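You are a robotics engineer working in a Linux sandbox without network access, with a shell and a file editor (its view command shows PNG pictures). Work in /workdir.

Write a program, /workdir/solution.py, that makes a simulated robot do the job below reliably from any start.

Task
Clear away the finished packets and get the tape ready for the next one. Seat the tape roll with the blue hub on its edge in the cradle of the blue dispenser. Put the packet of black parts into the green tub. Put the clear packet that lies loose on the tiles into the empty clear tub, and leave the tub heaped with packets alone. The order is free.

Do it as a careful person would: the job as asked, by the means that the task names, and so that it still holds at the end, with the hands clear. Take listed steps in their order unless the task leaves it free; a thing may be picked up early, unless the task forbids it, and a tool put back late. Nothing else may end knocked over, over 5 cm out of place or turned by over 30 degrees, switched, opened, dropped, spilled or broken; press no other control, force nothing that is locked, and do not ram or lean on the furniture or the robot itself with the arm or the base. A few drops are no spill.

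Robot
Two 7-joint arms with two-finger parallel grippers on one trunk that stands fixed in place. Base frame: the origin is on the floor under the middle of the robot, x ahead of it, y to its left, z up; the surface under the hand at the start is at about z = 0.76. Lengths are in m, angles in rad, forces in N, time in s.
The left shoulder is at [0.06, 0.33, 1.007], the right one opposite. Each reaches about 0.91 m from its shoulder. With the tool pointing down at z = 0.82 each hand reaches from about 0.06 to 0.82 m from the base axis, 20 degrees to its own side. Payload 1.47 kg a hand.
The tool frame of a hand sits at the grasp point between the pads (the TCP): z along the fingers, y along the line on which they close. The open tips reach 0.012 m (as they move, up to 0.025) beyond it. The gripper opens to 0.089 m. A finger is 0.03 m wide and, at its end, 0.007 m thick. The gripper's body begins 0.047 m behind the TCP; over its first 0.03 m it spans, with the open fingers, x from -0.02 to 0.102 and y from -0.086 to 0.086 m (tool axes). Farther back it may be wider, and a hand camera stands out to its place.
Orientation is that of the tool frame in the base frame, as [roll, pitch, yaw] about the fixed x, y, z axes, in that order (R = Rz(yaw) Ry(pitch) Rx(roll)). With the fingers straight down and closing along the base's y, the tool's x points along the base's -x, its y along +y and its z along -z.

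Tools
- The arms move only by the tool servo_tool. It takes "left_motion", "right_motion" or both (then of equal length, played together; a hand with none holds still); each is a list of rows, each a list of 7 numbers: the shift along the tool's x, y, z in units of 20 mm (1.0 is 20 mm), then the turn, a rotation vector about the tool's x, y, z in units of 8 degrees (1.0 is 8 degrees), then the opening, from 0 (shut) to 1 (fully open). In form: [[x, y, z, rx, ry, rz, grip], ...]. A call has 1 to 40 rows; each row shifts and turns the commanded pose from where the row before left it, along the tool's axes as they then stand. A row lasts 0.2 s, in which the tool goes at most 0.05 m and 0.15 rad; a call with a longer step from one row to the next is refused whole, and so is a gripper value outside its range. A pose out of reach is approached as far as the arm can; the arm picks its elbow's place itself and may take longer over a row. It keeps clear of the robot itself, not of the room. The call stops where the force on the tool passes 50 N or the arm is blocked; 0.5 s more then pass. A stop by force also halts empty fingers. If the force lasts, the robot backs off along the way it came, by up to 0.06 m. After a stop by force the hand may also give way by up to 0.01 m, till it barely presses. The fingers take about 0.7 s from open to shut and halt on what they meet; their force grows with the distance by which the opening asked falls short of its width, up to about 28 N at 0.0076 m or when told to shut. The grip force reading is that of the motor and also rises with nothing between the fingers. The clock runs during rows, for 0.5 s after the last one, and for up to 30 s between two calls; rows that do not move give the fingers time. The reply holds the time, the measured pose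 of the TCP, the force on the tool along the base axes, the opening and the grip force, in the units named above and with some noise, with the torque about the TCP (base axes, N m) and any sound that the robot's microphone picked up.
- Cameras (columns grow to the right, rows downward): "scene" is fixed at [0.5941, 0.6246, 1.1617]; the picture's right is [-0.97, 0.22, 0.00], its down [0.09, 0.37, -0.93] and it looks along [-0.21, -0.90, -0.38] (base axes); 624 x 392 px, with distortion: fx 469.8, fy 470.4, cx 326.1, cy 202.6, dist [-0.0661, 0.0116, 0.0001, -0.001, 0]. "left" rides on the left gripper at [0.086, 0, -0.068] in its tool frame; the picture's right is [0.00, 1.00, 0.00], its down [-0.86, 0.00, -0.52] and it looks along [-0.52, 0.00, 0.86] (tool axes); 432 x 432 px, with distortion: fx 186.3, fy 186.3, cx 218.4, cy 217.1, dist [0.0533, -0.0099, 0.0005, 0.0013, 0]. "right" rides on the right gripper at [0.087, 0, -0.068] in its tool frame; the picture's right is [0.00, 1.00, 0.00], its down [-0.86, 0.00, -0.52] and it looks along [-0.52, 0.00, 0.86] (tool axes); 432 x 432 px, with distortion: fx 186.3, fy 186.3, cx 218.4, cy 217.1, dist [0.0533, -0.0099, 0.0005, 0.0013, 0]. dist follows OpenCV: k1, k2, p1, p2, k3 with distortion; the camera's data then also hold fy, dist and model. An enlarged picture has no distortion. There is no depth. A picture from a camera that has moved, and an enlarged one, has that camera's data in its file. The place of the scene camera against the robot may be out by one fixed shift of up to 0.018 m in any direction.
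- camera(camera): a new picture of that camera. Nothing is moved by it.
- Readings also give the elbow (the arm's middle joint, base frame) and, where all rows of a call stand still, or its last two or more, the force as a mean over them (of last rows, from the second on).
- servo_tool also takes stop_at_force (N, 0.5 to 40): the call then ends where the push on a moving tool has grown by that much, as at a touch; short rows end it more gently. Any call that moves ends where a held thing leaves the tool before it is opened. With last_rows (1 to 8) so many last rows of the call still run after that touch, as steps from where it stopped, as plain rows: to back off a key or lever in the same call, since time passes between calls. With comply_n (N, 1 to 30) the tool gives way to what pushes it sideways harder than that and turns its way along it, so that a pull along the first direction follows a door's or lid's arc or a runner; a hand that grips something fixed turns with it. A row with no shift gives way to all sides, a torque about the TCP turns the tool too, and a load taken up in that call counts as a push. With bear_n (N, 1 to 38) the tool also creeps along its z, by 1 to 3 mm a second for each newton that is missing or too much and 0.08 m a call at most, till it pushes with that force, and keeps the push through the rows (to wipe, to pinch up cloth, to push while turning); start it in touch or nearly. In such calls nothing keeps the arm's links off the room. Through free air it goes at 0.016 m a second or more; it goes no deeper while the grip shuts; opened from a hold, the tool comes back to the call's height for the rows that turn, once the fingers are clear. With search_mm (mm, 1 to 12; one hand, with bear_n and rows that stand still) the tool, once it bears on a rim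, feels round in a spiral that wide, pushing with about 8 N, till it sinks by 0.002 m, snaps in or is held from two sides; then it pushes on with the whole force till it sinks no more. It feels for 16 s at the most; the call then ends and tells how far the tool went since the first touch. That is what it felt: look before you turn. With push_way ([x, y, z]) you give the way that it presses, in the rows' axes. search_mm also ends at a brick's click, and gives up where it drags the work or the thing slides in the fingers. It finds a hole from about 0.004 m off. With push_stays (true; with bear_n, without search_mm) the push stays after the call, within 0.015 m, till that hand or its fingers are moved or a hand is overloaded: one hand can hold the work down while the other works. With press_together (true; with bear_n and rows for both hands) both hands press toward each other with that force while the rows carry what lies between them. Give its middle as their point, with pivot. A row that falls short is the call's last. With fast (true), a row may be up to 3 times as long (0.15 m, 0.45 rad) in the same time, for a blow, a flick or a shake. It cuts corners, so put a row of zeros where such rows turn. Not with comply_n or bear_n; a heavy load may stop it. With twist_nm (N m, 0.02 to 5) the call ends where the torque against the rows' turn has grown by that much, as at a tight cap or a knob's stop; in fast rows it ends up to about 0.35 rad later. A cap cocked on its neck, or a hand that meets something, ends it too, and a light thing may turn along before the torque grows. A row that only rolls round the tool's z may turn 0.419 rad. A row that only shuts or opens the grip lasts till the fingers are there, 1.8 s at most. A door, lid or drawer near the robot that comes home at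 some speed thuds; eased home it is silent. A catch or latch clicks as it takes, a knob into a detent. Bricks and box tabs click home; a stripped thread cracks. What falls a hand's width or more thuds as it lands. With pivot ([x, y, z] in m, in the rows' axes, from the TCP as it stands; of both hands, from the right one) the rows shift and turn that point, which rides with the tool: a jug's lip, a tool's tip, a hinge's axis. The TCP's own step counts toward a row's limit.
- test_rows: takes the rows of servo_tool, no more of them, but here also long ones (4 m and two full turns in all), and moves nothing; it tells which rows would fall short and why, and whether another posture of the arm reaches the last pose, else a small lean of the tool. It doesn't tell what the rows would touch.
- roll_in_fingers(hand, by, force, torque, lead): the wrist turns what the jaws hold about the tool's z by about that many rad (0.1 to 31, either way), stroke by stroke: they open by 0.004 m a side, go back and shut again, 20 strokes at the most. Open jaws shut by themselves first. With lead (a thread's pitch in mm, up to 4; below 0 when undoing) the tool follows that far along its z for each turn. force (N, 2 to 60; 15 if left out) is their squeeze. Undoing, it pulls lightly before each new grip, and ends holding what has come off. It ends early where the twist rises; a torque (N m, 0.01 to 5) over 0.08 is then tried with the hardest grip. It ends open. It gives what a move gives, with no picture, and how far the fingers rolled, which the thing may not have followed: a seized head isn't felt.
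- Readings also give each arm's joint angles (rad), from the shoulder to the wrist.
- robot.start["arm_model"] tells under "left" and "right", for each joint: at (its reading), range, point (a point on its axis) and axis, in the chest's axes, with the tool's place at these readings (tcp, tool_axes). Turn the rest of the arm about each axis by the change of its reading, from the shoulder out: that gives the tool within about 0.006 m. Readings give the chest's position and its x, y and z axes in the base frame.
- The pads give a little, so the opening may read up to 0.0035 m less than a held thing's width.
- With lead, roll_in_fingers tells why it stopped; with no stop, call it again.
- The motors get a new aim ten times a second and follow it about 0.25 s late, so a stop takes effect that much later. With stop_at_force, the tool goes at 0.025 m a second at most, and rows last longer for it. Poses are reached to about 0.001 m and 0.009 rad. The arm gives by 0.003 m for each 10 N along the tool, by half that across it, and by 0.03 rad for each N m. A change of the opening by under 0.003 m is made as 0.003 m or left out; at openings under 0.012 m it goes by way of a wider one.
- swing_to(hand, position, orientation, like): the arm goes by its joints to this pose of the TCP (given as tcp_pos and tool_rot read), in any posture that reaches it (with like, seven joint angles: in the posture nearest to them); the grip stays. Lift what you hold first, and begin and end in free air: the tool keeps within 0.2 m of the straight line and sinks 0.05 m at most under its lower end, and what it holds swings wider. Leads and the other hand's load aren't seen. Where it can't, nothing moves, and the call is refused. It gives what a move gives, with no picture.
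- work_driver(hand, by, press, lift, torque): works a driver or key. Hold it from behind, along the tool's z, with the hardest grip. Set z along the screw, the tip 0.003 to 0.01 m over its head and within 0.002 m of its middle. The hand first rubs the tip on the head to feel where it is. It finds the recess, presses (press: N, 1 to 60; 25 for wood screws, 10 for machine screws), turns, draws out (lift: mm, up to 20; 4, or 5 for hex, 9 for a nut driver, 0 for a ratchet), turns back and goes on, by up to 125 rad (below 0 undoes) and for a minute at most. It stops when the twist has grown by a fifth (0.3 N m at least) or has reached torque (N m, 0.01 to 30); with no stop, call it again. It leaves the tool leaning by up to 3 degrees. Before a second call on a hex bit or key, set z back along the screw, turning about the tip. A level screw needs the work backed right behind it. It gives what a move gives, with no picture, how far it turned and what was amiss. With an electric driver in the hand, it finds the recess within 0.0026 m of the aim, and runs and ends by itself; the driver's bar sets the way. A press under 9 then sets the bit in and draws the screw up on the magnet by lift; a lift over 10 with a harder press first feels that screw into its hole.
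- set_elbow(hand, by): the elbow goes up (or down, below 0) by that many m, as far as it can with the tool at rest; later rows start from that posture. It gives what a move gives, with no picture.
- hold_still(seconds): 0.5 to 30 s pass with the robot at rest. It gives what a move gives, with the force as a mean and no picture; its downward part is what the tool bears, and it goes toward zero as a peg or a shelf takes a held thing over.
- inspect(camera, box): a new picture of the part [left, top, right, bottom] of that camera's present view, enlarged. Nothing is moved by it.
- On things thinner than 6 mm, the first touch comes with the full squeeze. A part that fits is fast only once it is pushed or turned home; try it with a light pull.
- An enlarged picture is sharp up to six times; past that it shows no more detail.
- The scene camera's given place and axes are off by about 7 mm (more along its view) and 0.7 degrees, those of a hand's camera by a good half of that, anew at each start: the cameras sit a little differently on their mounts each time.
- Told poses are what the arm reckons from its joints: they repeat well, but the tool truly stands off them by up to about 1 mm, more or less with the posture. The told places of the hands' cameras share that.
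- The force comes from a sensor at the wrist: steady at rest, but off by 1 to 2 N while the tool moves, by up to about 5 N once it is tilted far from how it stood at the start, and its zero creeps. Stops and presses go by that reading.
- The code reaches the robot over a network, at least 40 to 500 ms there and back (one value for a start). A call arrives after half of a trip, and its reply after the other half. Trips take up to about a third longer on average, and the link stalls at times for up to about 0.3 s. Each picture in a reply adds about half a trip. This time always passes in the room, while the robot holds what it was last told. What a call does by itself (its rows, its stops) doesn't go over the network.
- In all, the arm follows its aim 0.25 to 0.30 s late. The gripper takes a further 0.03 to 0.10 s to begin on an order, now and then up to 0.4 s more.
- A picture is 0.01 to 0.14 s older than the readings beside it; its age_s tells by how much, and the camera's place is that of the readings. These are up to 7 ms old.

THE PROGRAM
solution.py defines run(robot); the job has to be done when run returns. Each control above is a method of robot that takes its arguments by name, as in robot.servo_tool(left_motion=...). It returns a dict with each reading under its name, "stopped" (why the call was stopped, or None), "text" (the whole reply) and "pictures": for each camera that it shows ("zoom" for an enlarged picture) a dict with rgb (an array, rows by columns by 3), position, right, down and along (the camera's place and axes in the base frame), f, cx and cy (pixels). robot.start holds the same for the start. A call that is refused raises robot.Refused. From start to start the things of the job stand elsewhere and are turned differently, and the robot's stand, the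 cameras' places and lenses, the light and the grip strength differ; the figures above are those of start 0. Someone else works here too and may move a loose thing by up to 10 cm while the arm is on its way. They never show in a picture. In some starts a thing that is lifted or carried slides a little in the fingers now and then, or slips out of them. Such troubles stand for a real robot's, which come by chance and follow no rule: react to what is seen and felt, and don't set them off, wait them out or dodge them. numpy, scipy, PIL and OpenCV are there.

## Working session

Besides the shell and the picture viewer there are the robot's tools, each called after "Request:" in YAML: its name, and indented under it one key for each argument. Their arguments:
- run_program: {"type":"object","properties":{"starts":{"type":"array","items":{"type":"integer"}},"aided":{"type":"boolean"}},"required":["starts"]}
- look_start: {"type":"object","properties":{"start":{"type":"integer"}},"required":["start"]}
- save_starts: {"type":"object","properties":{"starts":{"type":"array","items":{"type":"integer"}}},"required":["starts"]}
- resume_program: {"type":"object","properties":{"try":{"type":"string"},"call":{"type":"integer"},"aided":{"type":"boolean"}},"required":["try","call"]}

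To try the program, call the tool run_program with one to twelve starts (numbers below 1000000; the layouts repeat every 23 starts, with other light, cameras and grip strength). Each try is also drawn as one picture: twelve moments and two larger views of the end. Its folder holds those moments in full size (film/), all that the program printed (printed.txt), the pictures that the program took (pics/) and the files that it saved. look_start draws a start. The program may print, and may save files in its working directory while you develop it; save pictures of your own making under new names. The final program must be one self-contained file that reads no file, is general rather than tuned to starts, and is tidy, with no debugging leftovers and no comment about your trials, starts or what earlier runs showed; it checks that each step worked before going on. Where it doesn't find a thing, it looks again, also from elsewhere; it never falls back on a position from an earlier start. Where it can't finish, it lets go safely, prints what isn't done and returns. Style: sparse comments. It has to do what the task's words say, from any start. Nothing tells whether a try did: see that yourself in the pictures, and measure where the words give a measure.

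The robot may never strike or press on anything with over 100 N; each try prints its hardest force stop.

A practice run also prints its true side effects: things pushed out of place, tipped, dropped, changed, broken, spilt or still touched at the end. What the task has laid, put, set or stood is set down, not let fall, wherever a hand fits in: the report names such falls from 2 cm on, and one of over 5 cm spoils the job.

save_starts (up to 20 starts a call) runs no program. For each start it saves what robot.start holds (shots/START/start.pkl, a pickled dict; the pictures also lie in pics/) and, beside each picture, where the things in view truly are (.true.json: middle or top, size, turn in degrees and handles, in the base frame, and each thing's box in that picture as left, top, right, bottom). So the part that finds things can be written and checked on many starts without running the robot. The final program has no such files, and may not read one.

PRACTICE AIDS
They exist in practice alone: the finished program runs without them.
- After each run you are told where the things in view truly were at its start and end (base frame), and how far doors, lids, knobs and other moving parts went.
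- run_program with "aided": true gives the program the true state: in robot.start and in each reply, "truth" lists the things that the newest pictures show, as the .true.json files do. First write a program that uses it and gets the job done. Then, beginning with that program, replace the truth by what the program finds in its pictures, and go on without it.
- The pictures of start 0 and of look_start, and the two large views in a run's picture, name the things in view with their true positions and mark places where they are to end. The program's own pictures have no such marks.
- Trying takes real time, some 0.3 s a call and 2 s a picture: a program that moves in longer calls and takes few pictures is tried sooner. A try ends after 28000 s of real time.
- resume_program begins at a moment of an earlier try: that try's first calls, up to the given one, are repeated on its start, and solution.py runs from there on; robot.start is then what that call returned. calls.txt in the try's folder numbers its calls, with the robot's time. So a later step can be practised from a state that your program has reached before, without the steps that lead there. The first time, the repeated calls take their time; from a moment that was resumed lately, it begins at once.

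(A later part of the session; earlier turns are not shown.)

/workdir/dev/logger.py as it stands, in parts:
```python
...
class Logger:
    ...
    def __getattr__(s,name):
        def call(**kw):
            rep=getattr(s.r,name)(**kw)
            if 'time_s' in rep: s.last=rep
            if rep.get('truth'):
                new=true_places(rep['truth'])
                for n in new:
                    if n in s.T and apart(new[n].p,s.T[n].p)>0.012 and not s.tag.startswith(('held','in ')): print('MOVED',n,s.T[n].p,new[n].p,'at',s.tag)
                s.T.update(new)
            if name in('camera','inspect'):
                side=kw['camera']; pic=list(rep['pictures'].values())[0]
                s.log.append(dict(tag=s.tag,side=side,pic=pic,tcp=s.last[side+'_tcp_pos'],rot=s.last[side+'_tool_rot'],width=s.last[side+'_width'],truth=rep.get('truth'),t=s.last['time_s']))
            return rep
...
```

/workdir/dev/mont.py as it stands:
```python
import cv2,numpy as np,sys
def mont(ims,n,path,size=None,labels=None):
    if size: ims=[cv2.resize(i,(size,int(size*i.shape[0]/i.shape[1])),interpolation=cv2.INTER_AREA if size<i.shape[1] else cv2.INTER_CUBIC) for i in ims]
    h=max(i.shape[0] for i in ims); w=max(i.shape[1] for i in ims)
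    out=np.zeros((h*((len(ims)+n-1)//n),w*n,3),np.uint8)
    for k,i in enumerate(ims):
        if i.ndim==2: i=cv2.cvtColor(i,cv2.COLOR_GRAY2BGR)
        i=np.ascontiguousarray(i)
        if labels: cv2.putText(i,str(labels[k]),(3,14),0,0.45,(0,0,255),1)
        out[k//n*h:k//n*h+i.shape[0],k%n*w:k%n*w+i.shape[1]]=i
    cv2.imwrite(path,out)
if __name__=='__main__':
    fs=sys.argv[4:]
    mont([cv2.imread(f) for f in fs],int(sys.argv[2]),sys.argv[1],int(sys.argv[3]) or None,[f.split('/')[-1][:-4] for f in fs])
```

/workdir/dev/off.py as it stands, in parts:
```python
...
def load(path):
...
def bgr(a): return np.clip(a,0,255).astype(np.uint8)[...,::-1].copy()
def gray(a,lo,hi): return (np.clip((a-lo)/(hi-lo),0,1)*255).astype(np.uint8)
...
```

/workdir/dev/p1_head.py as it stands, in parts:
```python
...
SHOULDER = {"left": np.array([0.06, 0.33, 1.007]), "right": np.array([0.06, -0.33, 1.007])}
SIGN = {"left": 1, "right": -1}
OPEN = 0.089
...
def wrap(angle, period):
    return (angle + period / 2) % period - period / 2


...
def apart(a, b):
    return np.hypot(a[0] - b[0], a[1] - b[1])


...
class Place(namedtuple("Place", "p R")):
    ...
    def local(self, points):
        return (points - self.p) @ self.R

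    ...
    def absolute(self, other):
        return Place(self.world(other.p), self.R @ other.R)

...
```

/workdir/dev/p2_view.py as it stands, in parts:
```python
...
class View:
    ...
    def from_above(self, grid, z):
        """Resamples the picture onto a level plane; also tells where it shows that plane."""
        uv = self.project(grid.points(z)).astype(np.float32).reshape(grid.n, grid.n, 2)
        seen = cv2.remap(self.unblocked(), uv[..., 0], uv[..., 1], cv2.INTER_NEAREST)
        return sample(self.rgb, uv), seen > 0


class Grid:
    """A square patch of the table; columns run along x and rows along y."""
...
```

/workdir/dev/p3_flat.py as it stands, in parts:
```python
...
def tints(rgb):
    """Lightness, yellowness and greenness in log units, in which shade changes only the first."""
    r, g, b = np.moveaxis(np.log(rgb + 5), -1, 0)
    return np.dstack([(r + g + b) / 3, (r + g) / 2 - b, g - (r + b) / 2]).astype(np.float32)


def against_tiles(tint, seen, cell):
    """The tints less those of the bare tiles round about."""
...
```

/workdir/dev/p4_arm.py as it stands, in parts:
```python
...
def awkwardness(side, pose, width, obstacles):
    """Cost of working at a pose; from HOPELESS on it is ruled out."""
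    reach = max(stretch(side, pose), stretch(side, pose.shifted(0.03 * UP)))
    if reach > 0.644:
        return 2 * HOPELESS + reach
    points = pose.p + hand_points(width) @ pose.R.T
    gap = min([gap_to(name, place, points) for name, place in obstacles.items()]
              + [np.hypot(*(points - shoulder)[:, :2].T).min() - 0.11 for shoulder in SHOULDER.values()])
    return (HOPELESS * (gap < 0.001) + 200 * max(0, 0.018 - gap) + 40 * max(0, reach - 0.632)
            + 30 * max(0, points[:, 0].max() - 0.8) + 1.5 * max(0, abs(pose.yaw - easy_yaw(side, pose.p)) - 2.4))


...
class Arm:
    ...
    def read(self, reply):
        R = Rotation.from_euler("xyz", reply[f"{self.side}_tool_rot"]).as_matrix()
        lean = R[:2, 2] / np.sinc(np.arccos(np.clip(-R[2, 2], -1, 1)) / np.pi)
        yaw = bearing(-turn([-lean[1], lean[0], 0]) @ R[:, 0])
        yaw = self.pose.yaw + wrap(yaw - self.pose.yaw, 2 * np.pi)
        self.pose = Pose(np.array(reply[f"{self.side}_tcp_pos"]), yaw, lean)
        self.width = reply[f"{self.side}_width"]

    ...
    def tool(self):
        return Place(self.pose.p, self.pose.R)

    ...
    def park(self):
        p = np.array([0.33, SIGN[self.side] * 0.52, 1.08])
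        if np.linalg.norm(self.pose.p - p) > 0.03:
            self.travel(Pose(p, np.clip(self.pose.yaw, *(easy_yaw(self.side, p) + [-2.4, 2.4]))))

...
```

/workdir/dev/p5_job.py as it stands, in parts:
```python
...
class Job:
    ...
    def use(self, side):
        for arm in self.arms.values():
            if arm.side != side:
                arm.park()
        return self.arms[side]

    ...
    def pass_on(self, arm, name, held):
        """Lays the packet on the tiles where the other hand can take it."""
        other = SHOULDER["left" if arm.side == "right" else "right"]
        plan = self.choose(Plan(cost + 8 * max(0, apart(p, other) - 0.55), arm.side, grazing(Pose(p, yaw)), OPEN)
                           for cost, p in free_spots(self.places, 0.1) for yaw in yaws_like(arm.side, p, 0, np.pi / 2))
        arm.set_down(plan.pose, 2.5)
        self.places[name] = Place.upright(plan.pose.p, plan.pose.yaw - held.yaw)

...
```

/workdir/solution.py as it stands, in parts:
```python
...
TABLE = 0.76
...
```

View /tmp/a.png

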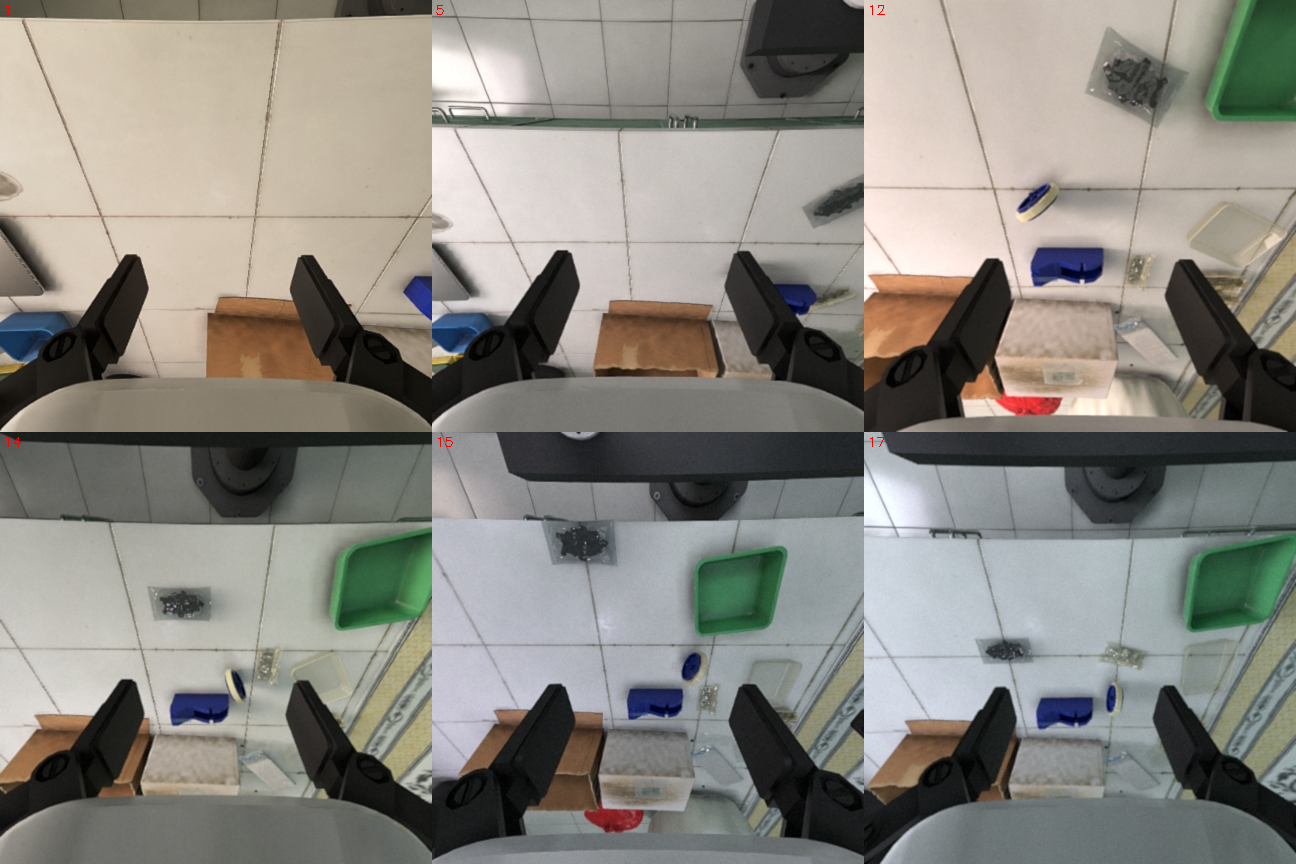

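```bash
cd /workdir/dev && python3 - <<'EOF'
s=open('p1_head.py').read()
s=s.replace('SIGN = {','PARKING = {"left": np.array([0.3, 0.58, 1.08]), "right": np.array([0.3, -0.58, 1.08])}\nOTHER = {"left": "right", "right": "left"}\nSIGN = {')
open('p1_head.py','w').write(s)
s=open('p4_arm.py').read()
s=s.replace("p = np.array([0.33, SIGN[self.side] * 0.52, 1.08])","p = PARKING[self.side]").replace("min() - 0.11 for shoulder","min() - 0.095 for shoulder")
s=s.replace("""- 2.4))

""","""- 2.4)
            + 12 * max(0, 0.42 - apart(pose.p, PARKING[OTHER[side]])))

""",1)
open('p4_arm.py','w').write(s)
s=open('p5_job.py').read()
s=s.replace("""        for arm in self.arms.values():
            if arm.side != side:
                arm.park()
""","        self.arms[OTHER[side]].park()\n").replace('SHOULDER["left" if arm.side == "right" else "right"]','SHOULDER[OTHER[arm.side]]')
open('p5_job.py','w').write(s)
EOF
cat > trace.py <<'EOF'

np.set_printoptions(precision=3,suppress=True,linewidth=200)
import time as _time, traceback as _tb
_plain_run=run
def run(robot):
    R=Logger(robot); T=R.T
    def now(): return '%5.1f'%R.last['time_s']
    def err(n,p):
        if n not in T or p is None: return ''
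        per=2*np.pi if n=='dispenser' else np.pi/2 if n=='green tub' else np.pi
        return 'err %s %.0f'%((T[n].local(p.p)*1000).round(1),np.degrees(wrap(p.yaw-T[n].yaw,per)))
    g=globals(); f0=g['find']
    def find_(n,v,places,near,rad):
        s,p=f0(n,v,places,near,rad); print(now(),'  find',n,v.arm.side[0],'z%.2f'%v.tool.p[2],'#%d'%(len(R.log)-1),'%.2f'%s,p.p if p else None,'%.0f'%np.degrees(p.yaw) if p else '',err(n,p)); return s,p
    g['find']=find_
    def hook(cls,name,before=None,after=None):
        f=getattr(cls,name)
        def w(self,*a,**k):
            if before: before(self,*a,**k)
            r=f(self,*a,**k)
            if after: after(self,r,*a,**k)
            return r
        setattr(cls,name,w)
    def tag(t): R.tag=t
    hook(Job,'attend_to',lambda s,n:(print(now(),'ATTEND',n),tag(n)),lambda s,r,n:print(now(),'->',n,r))
    hook(Job,'survey',lambda s,w:tag('survey'))
    hook(Job,'observe',lambda s,a,n,also=None:tag(('held ' if a.holding else 'see ')+n))
    hook(Job,'calibrate',None,lambda s,r:print(now(),'CAL',(s.arms['right'].mount*1000).round(1),err('dispenser',s.places['dispenser']),'white %.2f'%s.arms['right'].white))
    hook(Job,'close_in',None,lambda s,r,n,*a,**k:print(now(),' PLAN',n,r.side,'c%.1f'%r.cost,r.pose.p,'yaw %.2f'%r.pose.yaw,'lean',r.pose.lean,'op',r.opening))
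    hook(Job,'measure_held',lambda s,a,h:tag('held roll'),lambda s,r,a,h:print(now(),' HELD',(r.p*1000).round(1),r.R[:,1],err('roll',a.tool.absolute(r))))
    hook(Job,'stand_up',lambda s,*a:print(now(),'STANDUP'))
    hook(Job,'pass_on',lambda s,*a:print(now(),'PASSON'))
    hook(Arm,'jaws',None,lambda s,r,o:print(now(),' JAWS %.3f w %.4f'%(o,s.width)))
    hook(Arm,'feel',None,lambda s,r,goal,*a,**k:print(now(),' FEEL short by %.1f'%((s.pose.p[2]-goal.p[2])*1000),'z %.4f'%s.pose.p[2],R.last[s.side+'_contact_force']))
    def moved(s,r,*w,**k):
        e=np.linalg.norm(s.pose.p-w[-1].p); a=abs(s.pose.R-w[-1].R).max()
        if e>0.003 or a>0.03: print(now(),' SHORT',s.side,w[-1].p,'yaw %.2f'%w[-1].yaw,w[-1].lean,'e %.3f a %.2f'%(e,a),R.last[s.side+'_joint angles'])
    hook(Arm,'move',None,moved)
    def sent(s,r,*a,**k):
        for l in R.last['text'].split('\n'):
            if 'sound' in l or 'heard' in l: print(now(),' SOUND',l)
    hook(Arm,'send',None,sent)
    try: _plain_run(R)
    except Exception: print(_tb.format_exc())
    finally: print(now(),'END cpu %.0f'%_time.process_time()); pickle.dump(R.log,open('log.pkl','wb'))
EOF
sed -i "s/ and not s.tag.startswith(('held','in '))/ and not (s.last['left_width']<0.03 or s.last['right_width']<0.03)/" logger.py
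cat > build.sh <<'EOF'
#!/bin/bash
cd /workdir/dev
if [ "$1" = final ]; then cat p[1-5]_*.py > ../solution.py; else cat p[1-5]_*.py logger.py trace.py > ../solution.py; fi
python3 -c "import ast;ast.parse(open('/workdir/solution.py').read())"; wc -l ../solution.py
EOF
chmod +x build.sh; ./build.sh
```

```text
1239 ../solution.py
```

Request:
run_program:
  starts: [0,2]
  aided: true

```text
start 0: the program ran to its end; ended at 207 s after 120 calls; force stops 0; side effects: none; picture: runs/011_start0/film.png
truly, at the start (base frame, m): tape roll middle [0.599, -0.315, 0.806], turned 24.0 degrees; tape dispenser cradle top [0.73, -0.22, 0.772], turned -90.0 degrees; sleeve packet middle [0.364, -0.437, 0.774], turned -164.0 degrees; green tub middle [0.465, 0.08, 0.787], turned -76.0 degrees; clear tab packet middle [0.554, -0.092, 0.769], turned -134.0 degrees; clear five-packet tub middle [0.658, 0.125, 0.775], turned -90.0 degrees
truly, at the end (base frame, m): tape roll middle [0.731, -0.221, 0.817], turned 90.0 degrees; tape dispenser cradle top [0.73, -0.22, 0.772], turned -90.0 degrees; sleeve packet middle [0.465, 0.081, 0.779]; green tub middle [0.465, 0.08, 0.787], turned -76.0 degrees; clear tab packet middle [0.655, 0.116, 0.773]; clear five-packet tub middle [0.659, 0.125, 0.775], turned -90.0 degrees
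truly, parts that move: carton flap turns from 0 (shut) to 80 (open) degrees: -0.1 at the start, -0.1 to -0.1 on the way, -0.1 at the end
0037
136.9   find clear tub l z0.92 #23 0.58 [0.662 0.127 0.76 ] 0 err [3.5 2.  0. ] 0
138.5   find clear tub l z0.86 #24 0.57 [0.662 0.123 0.76 ] 0 err [ 3.5 -2.   0. ] 0
138.5  PLAN clear tub left c0.0 [0.662 0.123 0.786] yaw 3.10 lean [0. 0.] op 0.03
143.8  FEEL short by 23.2 z 0.7947 [-0.6, -0.3, 1.7]
146.1  JAWS 0.025 w 0.0248
149.8   find clear tub l z0.96 #25 0.58 [0.664 0.127 0.76 ] 0 err [4.5 2.  0. ] 0
149.8 -> clear packet True
149.8 ATTEND roll
157.3   find roll r z0.97 #26 0.82 [ 0.599 -0.315  0.808] 23 err [0.3 0.2 2. ] -1
159.5   find roll r z0.91 #27 0.84 [ 0.599 -0.316  0.807] 24 err [-0.2 -0.9  0.6] -0
159.5  PLAN roll right c0.0 [ 0.592 -0.319  0.852] yaw -2.73 lean [0. 0.] op 0.066
163.0  FEEL short by 0.7 z 0.8523 [-0.2, -0.1, -0.1]
163.0   find roll r z0.85 #28 0.82 [ 0.599 -0.316  0.807] 24 err [-0.1 -0.9  1.3] -0
165.1  JAWS 0.000 w 0.0248
170.8   find dispenser r z0.94 #29 0.57 [ 0.731 -0.223  0.76 ] -268 err [-3.4 -0.7 -0. ] 2
170.8  PLAN dispenser right c0.0 [ 0.731 -0.231  0.863] yaw -1.54 lean [ 0. -0.] op 0.045
170.8  HELD [ 7.6 -0.3 44.7] [-0.008  1.     0.011] err [ 0.2 -0.   1.4] -1
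175.3  FEEL short by 0.2 z 0.8879 [-0.2, 0.0, -0.6]
177.3  FEEL short by 20.1 z 0.8748 [-0.2, -0.1, 0.3]
179.5   find dispenser r z0.94 #31 0.57 [ 0.73  -0.223  0.76 ] 90 err [-2.7  0.1 -0. ] -0
179.5  PLAN dispenser right c0.0 [ 0.73  -0.23   0.863] yaw -1.57 lean [-0. -0.] op 0.045
179.5  HELD [ 8.  -0.3 45.1] [-0.006  1.     0.009] err [0.5 0.2 1. ] -1
184.0  FEEL short by 0.1 z 0.8882 [0.0, 0.1, -0.5]
187.7  FEEL short by 8.4 z 0.8635 [0.1, -0.1, 0.3]
189.1  JAWS 0.045 w 0.0449
193.9   find dispenser r z0.96 #33 0.45 [ 0.73 -0.22  0.76] 90 err [-0.4 -0.3  0. ] -0
193.9   find roll r z0.96 #34 0.88 [ 0.731 -0.221  0.819] 89 err [ 0.3 -0.   1.7] -1
193.9 -> roll True
193.9 ATTEND black packet
197.5   find green tub r z0.96 #35 0.90 [0.465 0.08  0.76 ] 12 err [0.2 0.3 0. ] -2
197.5 -> black packet True
197.5 ATTEND clear packet
198.9  SHORT right [0.619 0.063 0.96 ] yaw -0.50 [0. 0.] e 0.084 a 0.00 [3.058, -1.134, -1.562, 1.278, -1.152, 1.7, -1.415]
198.9   find clear tub r z0.96 #36 0.63 [0.656 0.129 0.76 ] 0 err [-3.5  4.   0. ] 0
198.9 -> clear packet True
198.9 ATTEND roll
201.9   find dispenser r z0.96 #37 0.53 [ 0.731 -0.221  0.76 ] 90 err [-0.5 -0.7  0. ] -0
201.9   find roll r z0.96 #38 0.88 [ 0.731 -0.221  0.819] 89 err [ 0.  -0.   1.6] -1
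201.9 -> roll True
Done: both packets are in their tubs and the roll is seated.
206.9 END cpu 11

start 2: the program ran to its end; ended at 229 s after 131 calls; force stops 0; side effects: none; picture: runs/011_start2/film.png
truly, at the start (base frame, m): tape roll middle [0.509, -0.278, 0.806], turned -109.0 degrees; tape dispenser cradle top [0.68, -0.17, 0.772], turned -90.0 degrees; sleeve packet middle [0.317, -0.351, 0.774], turned 50.0 degrees; green tub middle [0.326, 0.14, 0.787], turned -154.0 degrees; clear tab packet middle [0.497, -0.035, 0.769], turned -62.0 degrees; clear five-packet tub middle [0.581, 0.129, 0.775], turned 102.0 degrees; tape strip middle [0.68, -0.252, 0.836], turned -90.0 degrees; blue tape dispenser middle [0.68, -0.202, 0.798], turned -90.0 degrees
truly, at the end (base frame, m): tape roll middle [0.679, -0.169, 0.818], turned 90.0 degrees; tape dispenser cradle top [0.68, -0.17, 0.772], turned -90.0 degrees; sleeve packet middle [0.33, 0.14, 0.778]; green tub middle [0.326, 0.14, 0.787], turned -154.0 degrees; clear tab packet middle [0.58, 0.124, 0.772]; clear five-packet tub middle [0.581, 0.129, 0.775], turned 102.0 degrees
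truly, parts that move: carton flap turns from 0 (shut) to 80 (open) degrees: -0.1 at the start, -0.1 to -0.1 on the way, -0.1 at the end
6 0.66 [0.324 0.147 0.76 ] -252 err [-9.3 -2.5  0. ] -6
154.4   find black packet r z1.06 #26 0.56 [ 0.682 -0.168  0.76 ] -268 err [423.2 200.2   0. ] -21
154.4   find clear packet l z1.06 #26 0.38 [0.538 0.116 0.76 ] 38 err [43.   0.6  0. ] 28
154.4   find clear packet r z1.06 #26 0.48 [0.548 0.105 0.76 ] -207 err [34.7 13.3  0. ] -37
159.6   find roll r z0.97 #27 0.82 [ 0.562 -0.174  0.806] 74 err [ 0.2  0.9 -0. ] -1
161.4   find roll r z0.91 #28 0.83 [ 0.562 -0.173  0.807] 74 err [0.5 0.9 1. ] -1
161.4  PLAN roll right c0.0 [ 0.56  -0.181  0.852] yaw -1.85 lean [0. 0.] op 0.066
165.0  FEEL short by 0.3 z 0.8523 [0.1, -0.6, 0.2]
165.0   find roll r z0.85 #29 0.77 [ 0.563 -0.173  0.807] 74 err [0.5 0.6 1. ] -1
167.3  JAWS 0.000 w 0.0248
172.5   find dispenser r z0.94 #30 0.66 [ 0.68  -0.172  0.76 ] -270 err [-2.1  0.2  0. ] 0
172.5  PLAN dispenser right c0.0 [ 0.68  -0.181  0.863] yaw -1.56 lean [ 0. -0.] op 0.045
172.5  HELD [ 7.9 -0.  47.2] [-0.006  1.     0.001] err [ 0.6 -0.   0.9] 0
179.7  FEEL short by 0.2 z 0.8904 [0.0, 0.0, -0.2]
181.9  FEEL short by 19.6 z 0.8768 [0.1, -0.3, -0.3]
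184.2   find dispenser r z0.94 #32 0.64 [ 0.68 -0.17  0.76] 90 err [-0.4  0.4  0. ] -0
184.2  PLAN dispenser right c0.0 [ 0.68  -0.178  0.865] yaw -1.57 lean [-0. -0.] op 0.045
184.2  HELD [ 7.2 -0.  47.2] [-0.008  1.     0.012] err [0.9 0.4 0.9] -0
191.0  FEEL short by 0.0 z 0.8902 [0.2, -0.2, -0.4]
194.9  FEEL short by 8.4 z 0.8656 [-0.1, -1.0, 0.7]
196.4  JAWS 0.045 w 0.0452
201.7   find dispenser r z0.96 #34 0.59 [ 0.68  -0.169  0.76 ] 90 err [0.9 0.1 0. ] -0
201.7   find roll r z0.96 #35 0.85 [ 0.679 -0.168  0.82 ] 90 err [ 0.8 -0.4  1.7] -0
201.7 -> roll True
201.7 ATTEND black packet
211.5   find green tub l z0.96 #36 0.84 [0.327 0.141 0.76 ] 28 err [-1.7 -0.2  0. ] 2
211.5 -> black packet True
211.5 ATTEND clear packet
215.8   find clear tub l z0.96 #37 0.83 [0.584 0.13  0.76 ] 12 err [-3.  -0.4  0. ] 0
215.8 -> clear packet True
215.8 ATTEND roll
224.2  SHORT right [ 0.706 -0.215  0.96 ] yaw -0.50 [0. 0.] e 0.004 a 0.01 [2.77, -1.018, -1.918, 1.007, -0.925, 1.616, -2.098]
224.2   find dispenser r z0.96 #38 0.57 [ 0.68  -0.169  0.76 ] 90 err [ 0.9 -0.   0. ] -0
224.2   find roll r z0.96 #39 0.85 [ 0.679 -0.168  0.819] 90 err [ 0.7 -0.4  1.4] -0
224.2 -> roll True
228.6  SHORT right [ 0.3  -0.58  1.08] yaw -1.55 [0. 0.] e 0.004 a 0.01 [0.695, -1.045, -0.85, 2.091, -0.731, 1.81, -1.635]
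Done: both packets are in their tubs and the roll is seated.
228.6 END cpu 15
```

```bash
cd /workdir && head -48 runs/011_start0/printed.txt; echo; grep -n "" runs/011_start2/printed.txt | sed -n '38,75p'; python3 -c "
import pickle
s=pickle.load(open('shots/0/start.pkl','rb'))
for side in ('left','right'):
  m=s['arm_model'][side]; print(side,m if not isinstance(m,dict) else m.keys())
  for j in m['joints']: print(j)
"
```

```text
 11.5   find dispenser l z1.11 #1 0.54 [ 0.73  -0.217  0.76 ] -270 err [ 2.9  0.  -0. ] 0
 11.5   find dispenser r z1.11 #1 0.69 [ 0.734 -0.218  0.76 ] 89 err [ 1.9 -4.2 -0. ] -1
 11.5   find roll l z1.11 #1 0.31 [ 0.589 -0.292  0.805] -252 err [ 0.7 25.3 -0.5] 84
 11.5   find roll r z1.11 #1 0.63 [ 0.604 -0.315  0.802] 24 err [ 4.7 -2.1 -3.9] -0
 11.5   find green tub l z1.11 #1 0.79 [0.463 0.083 0.76 ] 15 err [-3.9 -1.6  0. ] 1
 11.5   find green tub r z1.11 #1 0.57 [0.471 0.078 0.76 ] 15 err [3.  5.5 0. ] 1
 11.5   find clear tub l z1.11 #1 0.25 [0.648 0.138 0.76 ] 0 err [-10.  13.   0.] 0
 11.5   find clear tub r z1.11 #1 0.37 [0.659 0.124 0.76 ] 0 err [ 0.5 -1.   0. ] 0
 11.5   find black packet l z1.11 #1 0.63 [0.245 0.096 0.76 ] 72 err [-545.5   33.     0. ] -34
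 11.5   find black packet r z1.11 #1 1.09 [ 0.365 -0.431  0.76 ] -255 err [-5.9  3.   0. ] -1
 11.5   find clear packet l z1.11 #1 0.61 [ 0.553 -0.088  0.76 ] 45 err [-2.1 -4.1  0. ] -1
 11.5   find clear packet r z1.11 #1 0.62 [ 0.557 -0.092  0.76 ] 48 err [-2.   2.4  0. ] 2
 29.7   find clear tub l z1.06 #3 0.28 [0.803 0.131 0.76 ] 2 err [145.5   5.8   0. ] 2
 29.7   find clear tub r z1.06 #3 0.34 [0.659 0.104 0.76 ] 7 err [  1.4 -21.4   0. ] 7
 44.0   find clear tub l z1.08 #5 0.27 [0.652 0.124 0.76 ] 0 err [-6.5 -1.   0. ] 0
 44.0   find clear tub r z1.08 #5 0.17 [ 0.21  -0.461  0.76 ] -2 err [-448.2 -586.2    0. ] -2
 58.4   find clear tub l z1.02 #7 0.35 [ 0.96  -0.257  0.76 ] 0 err [ 301.5 -382.5    0. ] 0
 58.4   find clear tub r z1.02 #7 0.44 [0.666 0.117 0.76 ] 0 err [ 7.5 -8.   0. ] 0
 60.5   find dispenser r z0.96 #8 0.57 [ 0.733 -0.217  0.76 ] 90 err [ 3.  -3.2 -0. ] -0
 63.3   find dispenser r z0.96 #9 1.00 [ 0.733 -0.222  0.76 ] 90 err [-1.6 -3.5  0. ] -0
 66.6   find dispenser r z0.96 #10 0.71 [ 0.728 -0.223  0.76 ] 90 err [-3.5  1.7 -0. ] -0
 70.2   find dispenser r z0.96 #11 0.95 [ 0.726 -0.217  0.76 ] 90 err [ 2.8  3.7 -0. ] -0
 70.2 CAL [-3.3 -1.4 -1.3  1.7 -1.4 -0.3] err [ 0.5  0.1 -0. ] -0 white 0.00
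 70.2 ATTEND black packet
 74.2  SHORT right [0.462 0.113 0.96 ] yaw -4.70 [0. 0.] e 0.021 a 0.01 [3.06, -1.119, -1.52, 1.424, -1.127, 1.667, 2.934]
 74.2   find green tub r z0.96 #12 0.92 [0.465 0.08  0.76 ] 12 err [0.2 0.3 0. ] -2
 78.9   find black packet r z0.95 #13 1.07 [ 0.365 -0.437  0.76 ] -255 err [0.1 0.9 0. ] -1
 81.3   find black packet r z0.85 #14 1.11 [ 0.365 -0.437  0.76 ] -255 err [0.1 0.9 0. ] -1
 81.3  PLAN black packet right c-0.5 [ 0.365 -0.437  0.786] yaw -4.44 lean [0. 0.] op 0.089
 84.7  FEEL short by -0.2 z 0.7863 [0.1, 0.2, 0.1]
 84.7   find black packet r z0.79 #15 1.05 [ 0.364 -0.433  0.76 ] -252 err [-3.9  0.8  0. ] 2
 88.1  JAWS 0.000 w 0.0061
 95.2   find green tub r z0.92 #16 0.80 [0.465 0.08  0.76 ] 12 err [0.2 0.3 0. ] -2
 97.5   find green tub r z0.86 #17 0.61 [0.465 0.08  0.76 ] 12 err [0.2 0.3 0. ] -2
 97.5  PLAN green tub right c0.0 [0.465 0.08  0.786] yaw -4.54 lean [0. 0.] op 0.03
102.0  FEEL short by 23.1 z 0.7946 [-0.1, -0.8, 1.6]
105.1  JAWS 0.027 w 0.0269
109.3  SHORT right [0.46  0.109 0.96 ] yaw -4.54 [0. 0.] e 0.018 a 0.01 [3.06, -1.04, -1.625, 1.478, -1.042, 1.571, 2.784]
109.3   find green tub r z0.95 #18 0.91 [0.465 0.08  0.76 ] 12 err [0.2 0.3 0. ] -2
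109.3 -> black packet True
109.3 ATTEND clear packet
110.7  SHORT right [0.596 0.096 0.96 ] yaw -4.54 [0. 0.] e 0.131 a 0.00 [3.061, -1.042, -1.627, 1.47, -1.044, 1.573, 2.777]
110.7   find clear tub r z0.95 #19 0.41 [0.658 0.125 0.76 ] 0 err [-0.5  0.   0. ] 0
121.0   find clear packet l z0.95 #20 0.56 [ 0.549 -0.092  0.76 ] 45 err [ 4.  -3.7  0. ] -1
123.5   find clear packet l z0.85 #21 0.72 [ 0.549 -0.092  0.76 ] 45 err [ 4.  -3.7  0. ] -1
123.5  PLAN clear packet left c-0.3 [ 0.549 -0.092  0.786] yaw 0.79 lean [0. 0.] op 0.089
127.0  FEEL short by 0.0 z 0.7865 [-0.1, -0.3, 0.2]
127.0   find clear packet l z0.79 #22 0.84 [ 0.547 -0.094  0.76 ] 48 err [ 6.  -3.6  0. ] 2

38: 88.7  PLAN clear packet left c-0.4 [ 0.501 -0.037  0.786] yaw 2.05 lean [0. 0.] op 0.089
39: 92.5  FEEL short by -0.2 z 0.7863 [0.0, 0.2, -0.3]
40: 92.5   find clear packet l z0.79 #17 0.88 [ 0.501 -0.037  0.76 ] -242 err [3.7 2.7 0. ] -0
41: 95.6  JAWS 0.000 w 0.0041
42:100.3   find clear tub l z0.92 #18 0.70 [0.583 0.132 0.76 ] 12 err [-2.9 -2.4  0. ] 0
43:102.0   find clear tub l z0.86 #19 0.61 [0.581 0.131 0.76 ] 12 err [-0.9 -2.4  0. ] 0
44:102.0  PLAN clear tub left c0.0 [0.581 0.131 0.786] yaw 3.35 lean [0. 0.] op 0.03
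45:106.7  FEEL short by 23.4 z 0.7949 [0.7, 0.7, 0.3]
46:109.3  JAWS 0.026 w 0.0260
47:113.1   find clear tub l z0.96 #20 0.85 [0.581 0.131 0.76 ] 12 err [-0.9 -2.4  0. ] 0
48:113.1 -> clear packet True
49:113.1 ATTEND roll
50:120.7   find roll r z0.96 #21 0.88 [ 0.51  -0.278  0.806] 71 err [-0.3  0.8  0.4] 0
51:122.2   find roll r z0.97 #22 0.90 [ 0.51  -0.278  0.805] 71 err [-0.6  1.2 -0.7] 0
52:124.0   find roll r z0.91 #23 0.91 [ 0.51  -0.278  0.806] 71 err [-0.6  1.   0.1] 0
53:124.0  PLAN roll right c0.0 [ 0.513 -0.27   0.851] yaw -5.04 lean [0. 0.] op 0.066
54:127.7  FEEL short by 0.2 z 0.8513 [-0.1, -0.4, 0.0]
55:127.7   find roll r z0.85 #24 0.85 [ 0.51  -0.278  0.807] 71 err [-0.2  1.   1.2] 0
56:129.9  JAWS 0.000 w 0.0252
57:roll: stopped in row 4 (right hand): the held thing left the tool; the commanded pose is now the measured one
58:MOVED roll [ 0.551 -0.217  0.806] [ 0.563 -0.174  0.806] at see roll
59:137.1  JAWS 0.030 w 0.0300
60:137.1 ATTEND roll
61:150.6  SHORT left [0.3  0.58 1.08] yaw 3.00 [0. 0.] e 0.003 a 0.00 [0.398, -0.777, -0.799, 2.119, -0.524, 1.613, -0.403]
62:154.4   find roll l z1.06 #26 0.49 [ 0.562 -0.178  0.798] 74 err [-3.7  0.4 -7.6] -1
63:154.4   find roll r z1.06 #26 0.60 [ 0.559 -0.17   0.799] 74 err [ 3.3  4.6 -6.9] -1
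64:154.4   find black packet l z1.06 #26 0.66 [0.324 0.147 0.76 ] -252 err [-9.3 -2.5  0. ] -6
65:154.4   find black packet r z1.06 #26 0.56 [ 0.682 -0.168  0.76 ] -268 err [423.2 200.2   0. ] -21
66:154.4   find clear packet l z1.06 #26 0.38 [0.538 0.116 0.76 ] 38 err [43.   0.6  0. ] 28
67:154.4   find clear packet r z1.06 #26 0.48 [0.548 0.105 0.76 ] -207 err [34.7 13.3  0. ] -37
68:159.6   find roll r z0.97 #27 0.82 [ 0.562 -0.174  0.806] 74 err [ 0.2  0.9 -0. ] -1
69:161.4   find roll r z0.91 #28 0.83 [ 0.562 -0.173  0.807] 74 err [0.5 0.9 1. ] -1
70:161.4  PLAN roll right c0.0 [ 0.56  -0.181  0.852] yaw -1.85 lean [0. 0.] op 0.066
71:165.0  FEEL short by 0.3 z 0.8523 [0.1, -0.6, 0.2]
72:165.0   find roll r z0.85 #29 0.77 [ 0.563 -0.173  0.807] 74 err [0.5 0.6 1. ] -1
73:167.3  JAWS 0.000 w 0.0248
74:172.5   find dispenser r z0.94 #30 0.66 [ 0.68  -0.172  0.76 ] -270 err [-2.1  0.2  0. ] 0
75:172.5  PLAN dispenser right c0.0 [ 0.68  -0.181  0.863] yaw -1.56 lean [ 0. -0.] op 0.045
left dict_keys(['at', 'range', 'point', 'axis', 'slides', 'tcp', 'tool_axes'])Traceback (most recent call last):
  File "<string>", line 6, in <module>
    for j in m['joints']: print(j)
             ~^^^^^^^^^^
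KeyError: 'joints'
```

View /workdir/runs/011_start0/film.png

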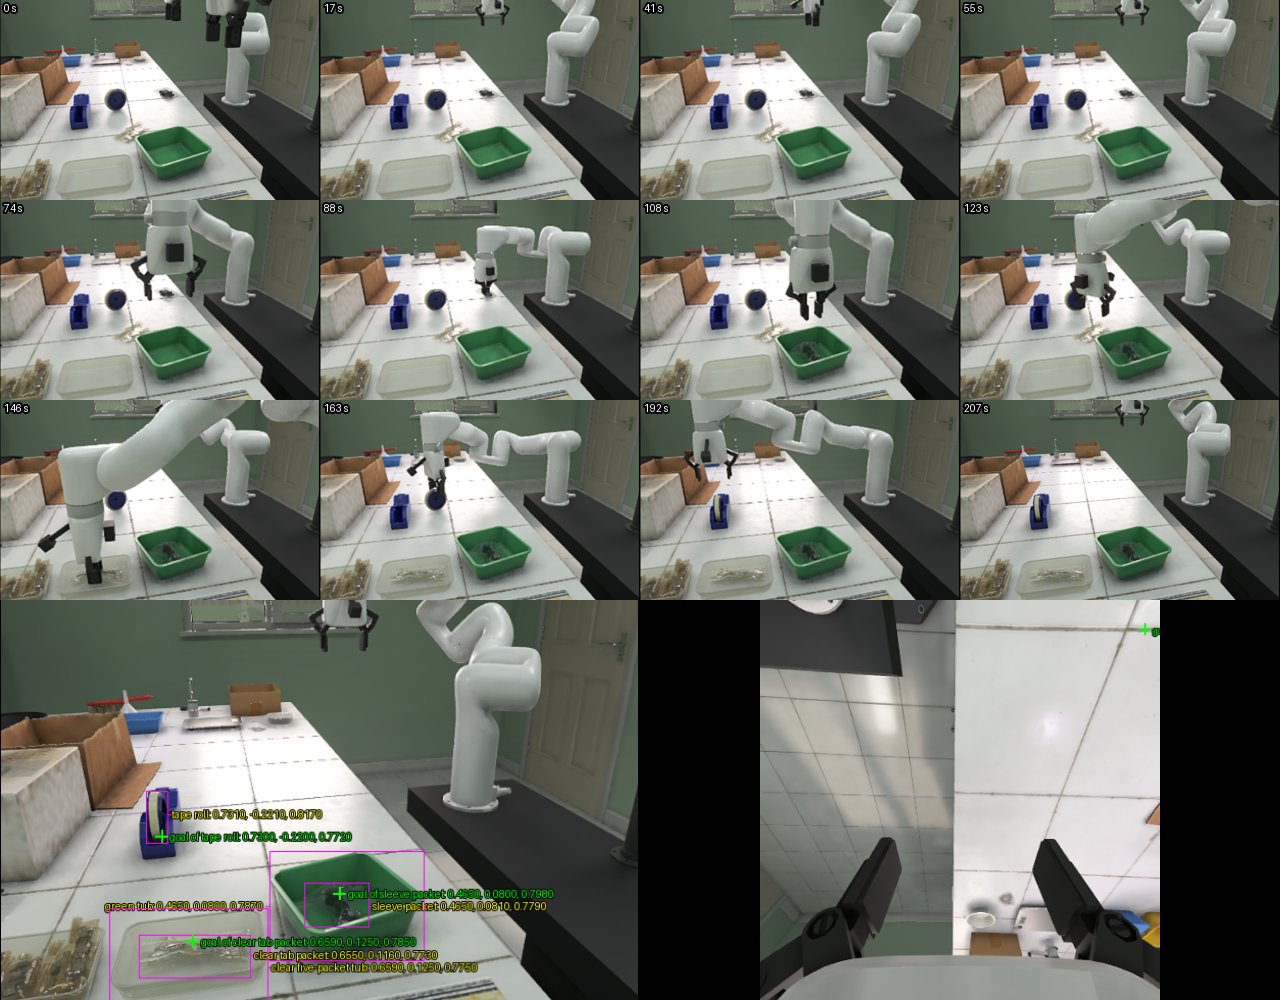

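```bash
cd /workdir && cat > dev/kin.py <<'EOF'
import pickle,numpy as np
from scipy.spatial.transform import Rotation as Ro
from scipy.optimize import least_squares
np.set_printoptions(precision=3,suppress=True,linewidth=200)
s=pickle.load(open('/workdir/shots/0/start.pkl','rb'))
def fk(side,q):
    m=s['arm_model'][side]; R=np.eye(3); t=np.zeros(3); pts=[]
    for a,p,ax,qq in zip(m['at'],m['point'],m['axis'],q):
        p=np.array(p); pts.append(R@p+t); r=Ro.from_rotvec(np.array(ax)*(qq-a)).as_matrix(); t=R@(p-r@p)+t; R=R@r
    return R@m['tcp']+t+[0,0,1.0068],R@np.array(m['tool_axes']).T,np.array(pts)+[0,0,1.0068]
if __name__=='__main__':
    for side in('left','right'):
        m=s['arm_model'][side]
        for k in m: print(side,k,np.array(m[k]).round(3).tolist())
    for side,y in(('right',-.25),('left',.12)):
      for x in (.3,.45,.7):
        for j3 in (0,):
            for q1 in (0,1.5):
                def f(q):
                    p,R,_=fk(side,q); return np.r_[p-[x,y,1.11 if x<.5 else .86],Ro.from_matrix(R@np.diag([-1,1,-1])).as_rotvec(),q[2]-j3]
                r=least_squares(f,[q1,0,j3,1.5,0,1.5,-2.5]); print(side,x,r.x,r.cost<1e-8,fk(side,r.x)[2][3])
EOF
python3 dev/kin.py; for k in 0 1 2 3 5 12 15; do python3 -c "
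import pickle
s=pickle.load(open('shots/$k/start.pkl','rb'))
print([ (s[a+'_tcp_pos'],s[a+'_joint angles']) for a in ('left','right')])"; done
```

```text
left at [1.067, -0.416, -0.393, 2.071, -0.156, 1.459, -2.419]
left range [[-3.054, 3.054], [-2.025, 2.059], [-3.054, 3.054], [-0.052, 3.159], [-3.054, 3.054], [-1.658, 3.107], [-3.054, 3.054]]
left point [[0.06, 0.33, 0.0], [0.06, 0.33, 0.0], [0.003, 0.434, 0.268], [0.042, 0.404, 0.288], [0.312, 0.183, 0.326], [0.312, 0.183, 0.326], [0.369, 0.133, 0.229]]
left axis [[0.0, 0.0, -1.0], [0.876, 0.483, 0.0], [0.195, -0.354, -0.915], [0.64, 0.753, -0.155], [-0.746, 0.657, 0.111], [0.661, 0.75, -0.0], [0.0, 0.0, 1.0]]
[([0.3686, 0.1327, 1.0857], [1.066, -0.415, -0.393, 2.072, -0.155, 1.459, -2.419]), ([0.3742, -0.2722, 1.1177], [1.321, -0.789, -0.682, 2.056, -0.471, 1.728, -2.421])]
[([0.3586, 0.1561, 1.1295], [1.082, -0.473, -0.398, 1.981, -0.18, 1.599, -2.428]), ([0.4469, -0.6718, 1.0061], [-0.391, 0.141, -0.356, 1.766, 0.052, 1.243, 2.381])]
[([0.3617, 0.1508, 1.0899], [1.072, -0.476, -0.407, 2.1, -0.183, 1.487, -2.419]), ([0.4222, -0.1897, 1.0608], [1.429, -0.515, -0.833, 2.072, -0.375, 1.44, -2.424])]
[([0.3585, 0.1584, 1.0931], [1.093, -0.506, -0.424, 2.105, -0.201, 1.506, -2.412]), ([0.4491, -0.1121, 1.0373], [0.586, -0.112, -0.072, 1.962, -0.009, 1.292, -2.623])]
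[([0.435, 0.1585, 1.0469], [0.698, -0.234, -0.239, 2.051, -0.056, 1.319, -2.662]), ([0.3153, -0.6386, 1.0831], [-1.016, -0.265, 0.115, 1.981, 0.031, 1.424, 2.236])]
[([0.3613, 0.1503, 1.0905], [1.098, -0.48, -0.424, 2.096, -0.192, 1.492, -2.409]), ([0.4327, -0.1651, 1.0592], [1.457, -0.412, -0.86, 2.023, -0.311, 1.403, -2.447])]
[([0.4524, 0.0965, 1.0342], [0.48, -0.077, 0.054, 1.934, 0.003, 1.283, -2.611]), ([0.3279, -0.2143, 1.1297], [1.108, -0.691, -0.428, 2.098, -0.269, 1.684, -2.402])]Traceback (most recent call last):
  File "/workdir/dev/kin.py", line 14, in <module>
    for k in m: print(side,k,np.array(m[k]).round(3).tolist())
                             ~~~~~~~~~~~~~~~~~~~~^^^
numpy._core._exceptions._UFuncOutputCastingError: Cannot cast ufunc 'multiply' output from dtype('float64') to dtype('bool') with casting rule 'same_kind'
```

```bash
cd /workdir && sed -i 's/np.array(m\[k\]).round(3)/np.array(m[k],float).round(3)/' dev/kin.py && python3 dev/kin.py | grep -v "^left [a-z]"; grep -n "set_elbow\|swing_to" -l runs/*/solution.py
```

```text
right at [1.321, -0.789, -0.683, 2.057, -0.471, 1.729, -2.421]
right range [[-3.054, 3.054], [-2.025, 2.059], [-3.054, 3.054], [-0.052, 3.159], [-3.054, 3.054], [-1.658, 3.107], [-3.054, 3.054]]
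right point [[0.06, -0.33, 0.0], [0.06, -0.33, 0.0], [0.009, -0.532, 0.206], [0.048, -0.512, 0.235], [0.317, -0.322, 0.358], [0.317, -0.322, 0.358], [0.374, -0.272, 0.26]]
right axis [[0.0, 0.0, 1.0], [-0.969, 0.247, 0.0], [-0.175, -0.688, 0.704], [-0.642, 0.623, 0.448], [0.742, 0.651, 0.158], [-0.66, 0.752, 0.0], [0.0, 0.0, -1.0]]
right slides [0.0, 0.0, 0.0, 0.0, 0.0, 0.0, 0.0]
right tcp [0.374, -0.272, 0.111]
right tool_axes [[-1.0, -0.0, -0.0], [-0.0, 1.0, 0.0], [0.0, 0.0, -1.0]]
right 0.3 [ 0.322 -0.744  0.     2.252  0.     1.634 -2.82 ] True [-0.092 -0.381  1.258]
right 0.3 [ 0.322 -0.744  0.     2.252  0.     1.634 -2.82 ] True [-0.092 -0.381  1.258]
right 0.45 [ 0.202 -0.261  0.     1.902  0.     1.501 -2.939] True [ 0.036 -0.335  1.303]
right 0.45 [ 0.202 -0.261 -0.     1.902  0.     1.501 -2.939] True [ 0.036 -0.335  1.303]
right 0.7 [ 0.124  0.703 -0.     1.349  0.     1.09  -3.017] True [ 0.288 -0.302  1.196]
right 0.7 [ 0.124  0.703 -0.     1.349  0.     1.09  -3.017] True [ 0.288 -0.302  1.196]
left 0.3 [ 0.719 -0.524  0.     2.117  0.     1.549 -2.423] True [-0.016  0.397  1.287]
left 0.3 [ 0.719 -0.524 -0.     2.117  0.     1.549 -2.423] True [-0.016  0.397  1.287]
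left 0.45 [ 0.494 -0.111 -0.     1.753  0.     1.5   -2.648] True [0.077 0.321 1.304]
left 0.45 [ 0.494 -0.111 -0.     1.753  0.     1.5   -2.648] True [0.077 0.321 1.304]
left 0.7 [ 0.317  0.829 -0.     1.134  0.     1.179 -2.825] True [0.299 0.252 1.166]
left 0.7 [ 0.317  0.829 -0.     1.134  0.     1.179 -2.825] True [0.299 0.252 1.166]
```

```bash
cd /workdir/dev && cat > /tmp/t.py <<'EOF'
exec(open('/workdir/dev/off.py').read())
V=load('/workdir/runs/011_start0/log.pkl'); ims=[]
for k in (0,1,2,3):
    v=V[k]; g=Grid(WORKPLACE,0.61,0.0035); rgb,seen=v.from_above(g,TABLE+0.029); tt=against_tiles(tints(cv2.GaussianBlur(rgb,(0,0),0.8)),seen,g.cell)
    ims+=[bgr(v.rgb),bgr(rgb*seen[...,None]),gray(tt[...,1]*seen,-0.05,0.15)]
mont(ims,6,'/tmp/a.png',size=350)
EOF
python3 /tmp/t.py
```

```text
(no output)
```

View /tmp/a.png

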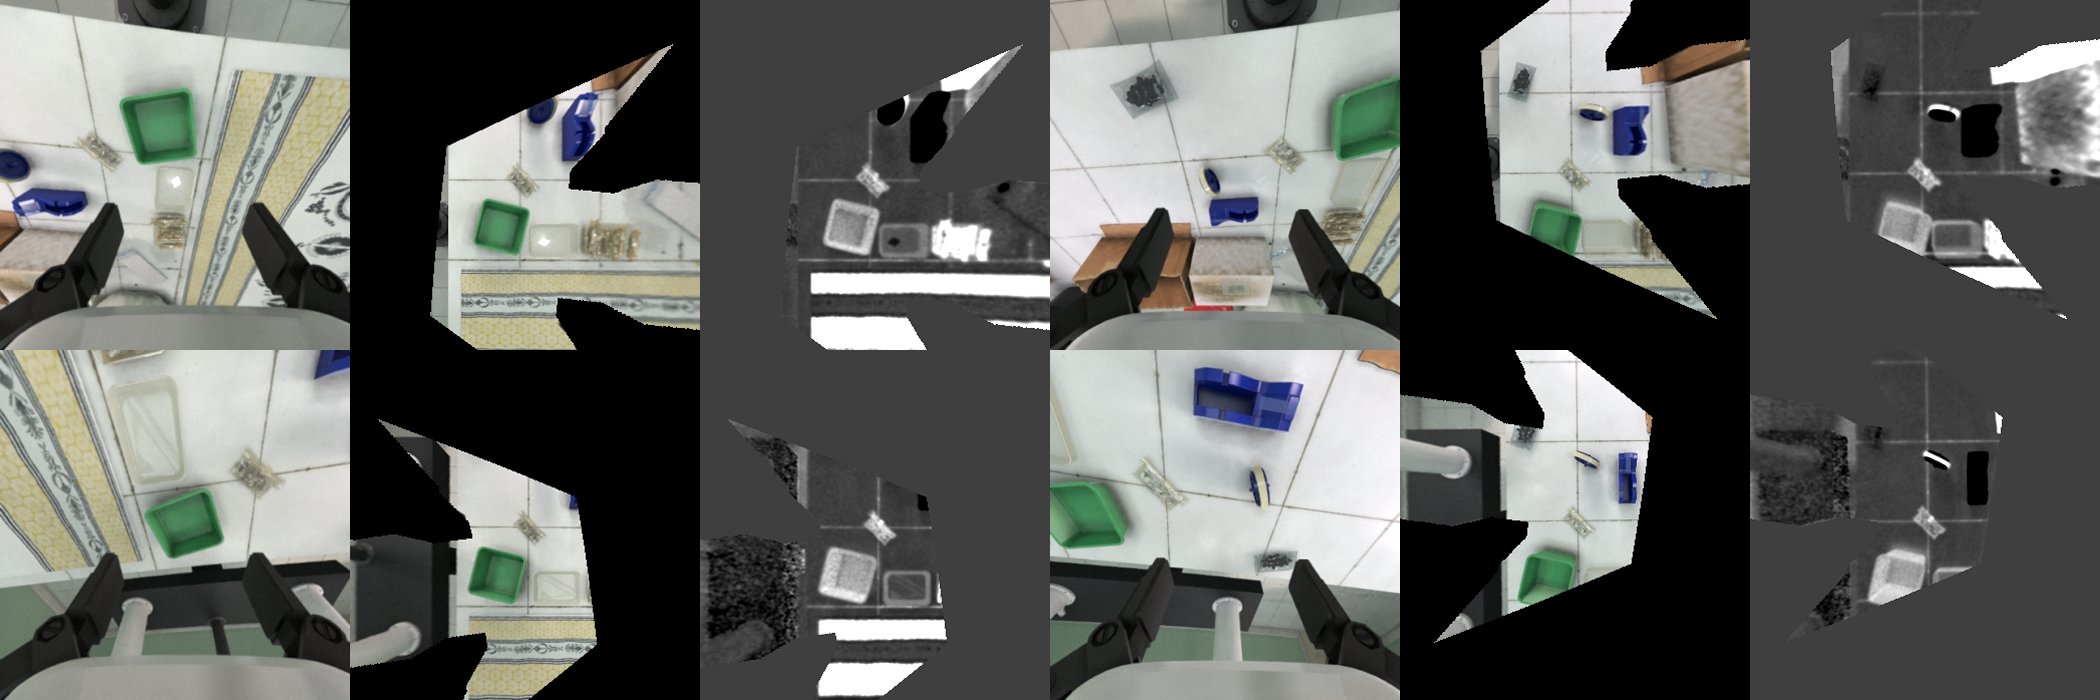

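Request:
save_starts:
  starts: [100,101,102,103,104,105,106,107,108,109,110,111,112,113,114,115,116,117,118,119]

```text
shots/100: start.pkl, pics/000_scene.true.json, pics/000_right.true.json, pics/000_left.true.json
shots/101: start.pkl, pics/000_scene.true.json, pics/000_right.true.json, pics/000_left.true.json
shots/102: start.pkl, pics/000_scene.true.json, pics/000_right.true.json, pics/000_left.true.json
shots/103: start.pkl, pics/000_scene.true.json, pics/000_right.true.json, pics/000_left.true.json
shots/104: start.pkl, pics/000_scene.true.json, pics/000_right.true.json, pics/000_left.true.json
shots/105: start.pkl, pics/000_scene.true.json, pics/000_right.true.json, pics/000_left.true.json
shots/106: start.pkl, pics/000_scene.true.json, pics/000_right.true.json, pics/000_left.true.json
shots/107: start.pkl, pics/000_scene.true.json, pics/000_right.true.json, pics/000_left.true.json
shots/108: start.pkl, pics/000_scene.true.json, pics/000_right.true.json, pics/000_left.true.json
shots/109: start.pkl, pics/000_scene.true.json, pics/000_right.true.json, pics/000_left.true.json
shots/110: start.pkl, pics/000_scene.true.json, pics/000_right.true.json, pics/000_left.true.json
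shots/111: start.pkl, pics/000_scene.true.json, pics/000_right.true.json, pics/000_left.true.json
shots/112: start.pkl, pics/000_scene.true.json, pics/000_right.true.json, pics/000_left.true.json
shots/113: start.pkl, pics/000_scene.true.json, pics/000_right.true.json, pics/000_left.true.json
shots/114: start.pkl, pics/000_scene.true.json, pics/000_right.true.json, pics/000_left.true.json
shots/115: start.pkl, pics/000_scene.true.json, pics/000_right.true.json, pics/000_left.true.json
shots/116: start.pkl, pics/000_scene.true.json, pics/000_right.true.json, pics/000_left.true.json
shots/117: start.pkl, pics/000_scene.true.json, pics/000_right.true.json, pics/000_left.true.json
shots/118: start.pkl, pics/000_scene.true.json, pics/000_right.true.json, pics/000_left.true.json
shots/119: start.pkl, pics/000_scene.true.json, pics/000_right.true.json, pics/000_left.true.json
```

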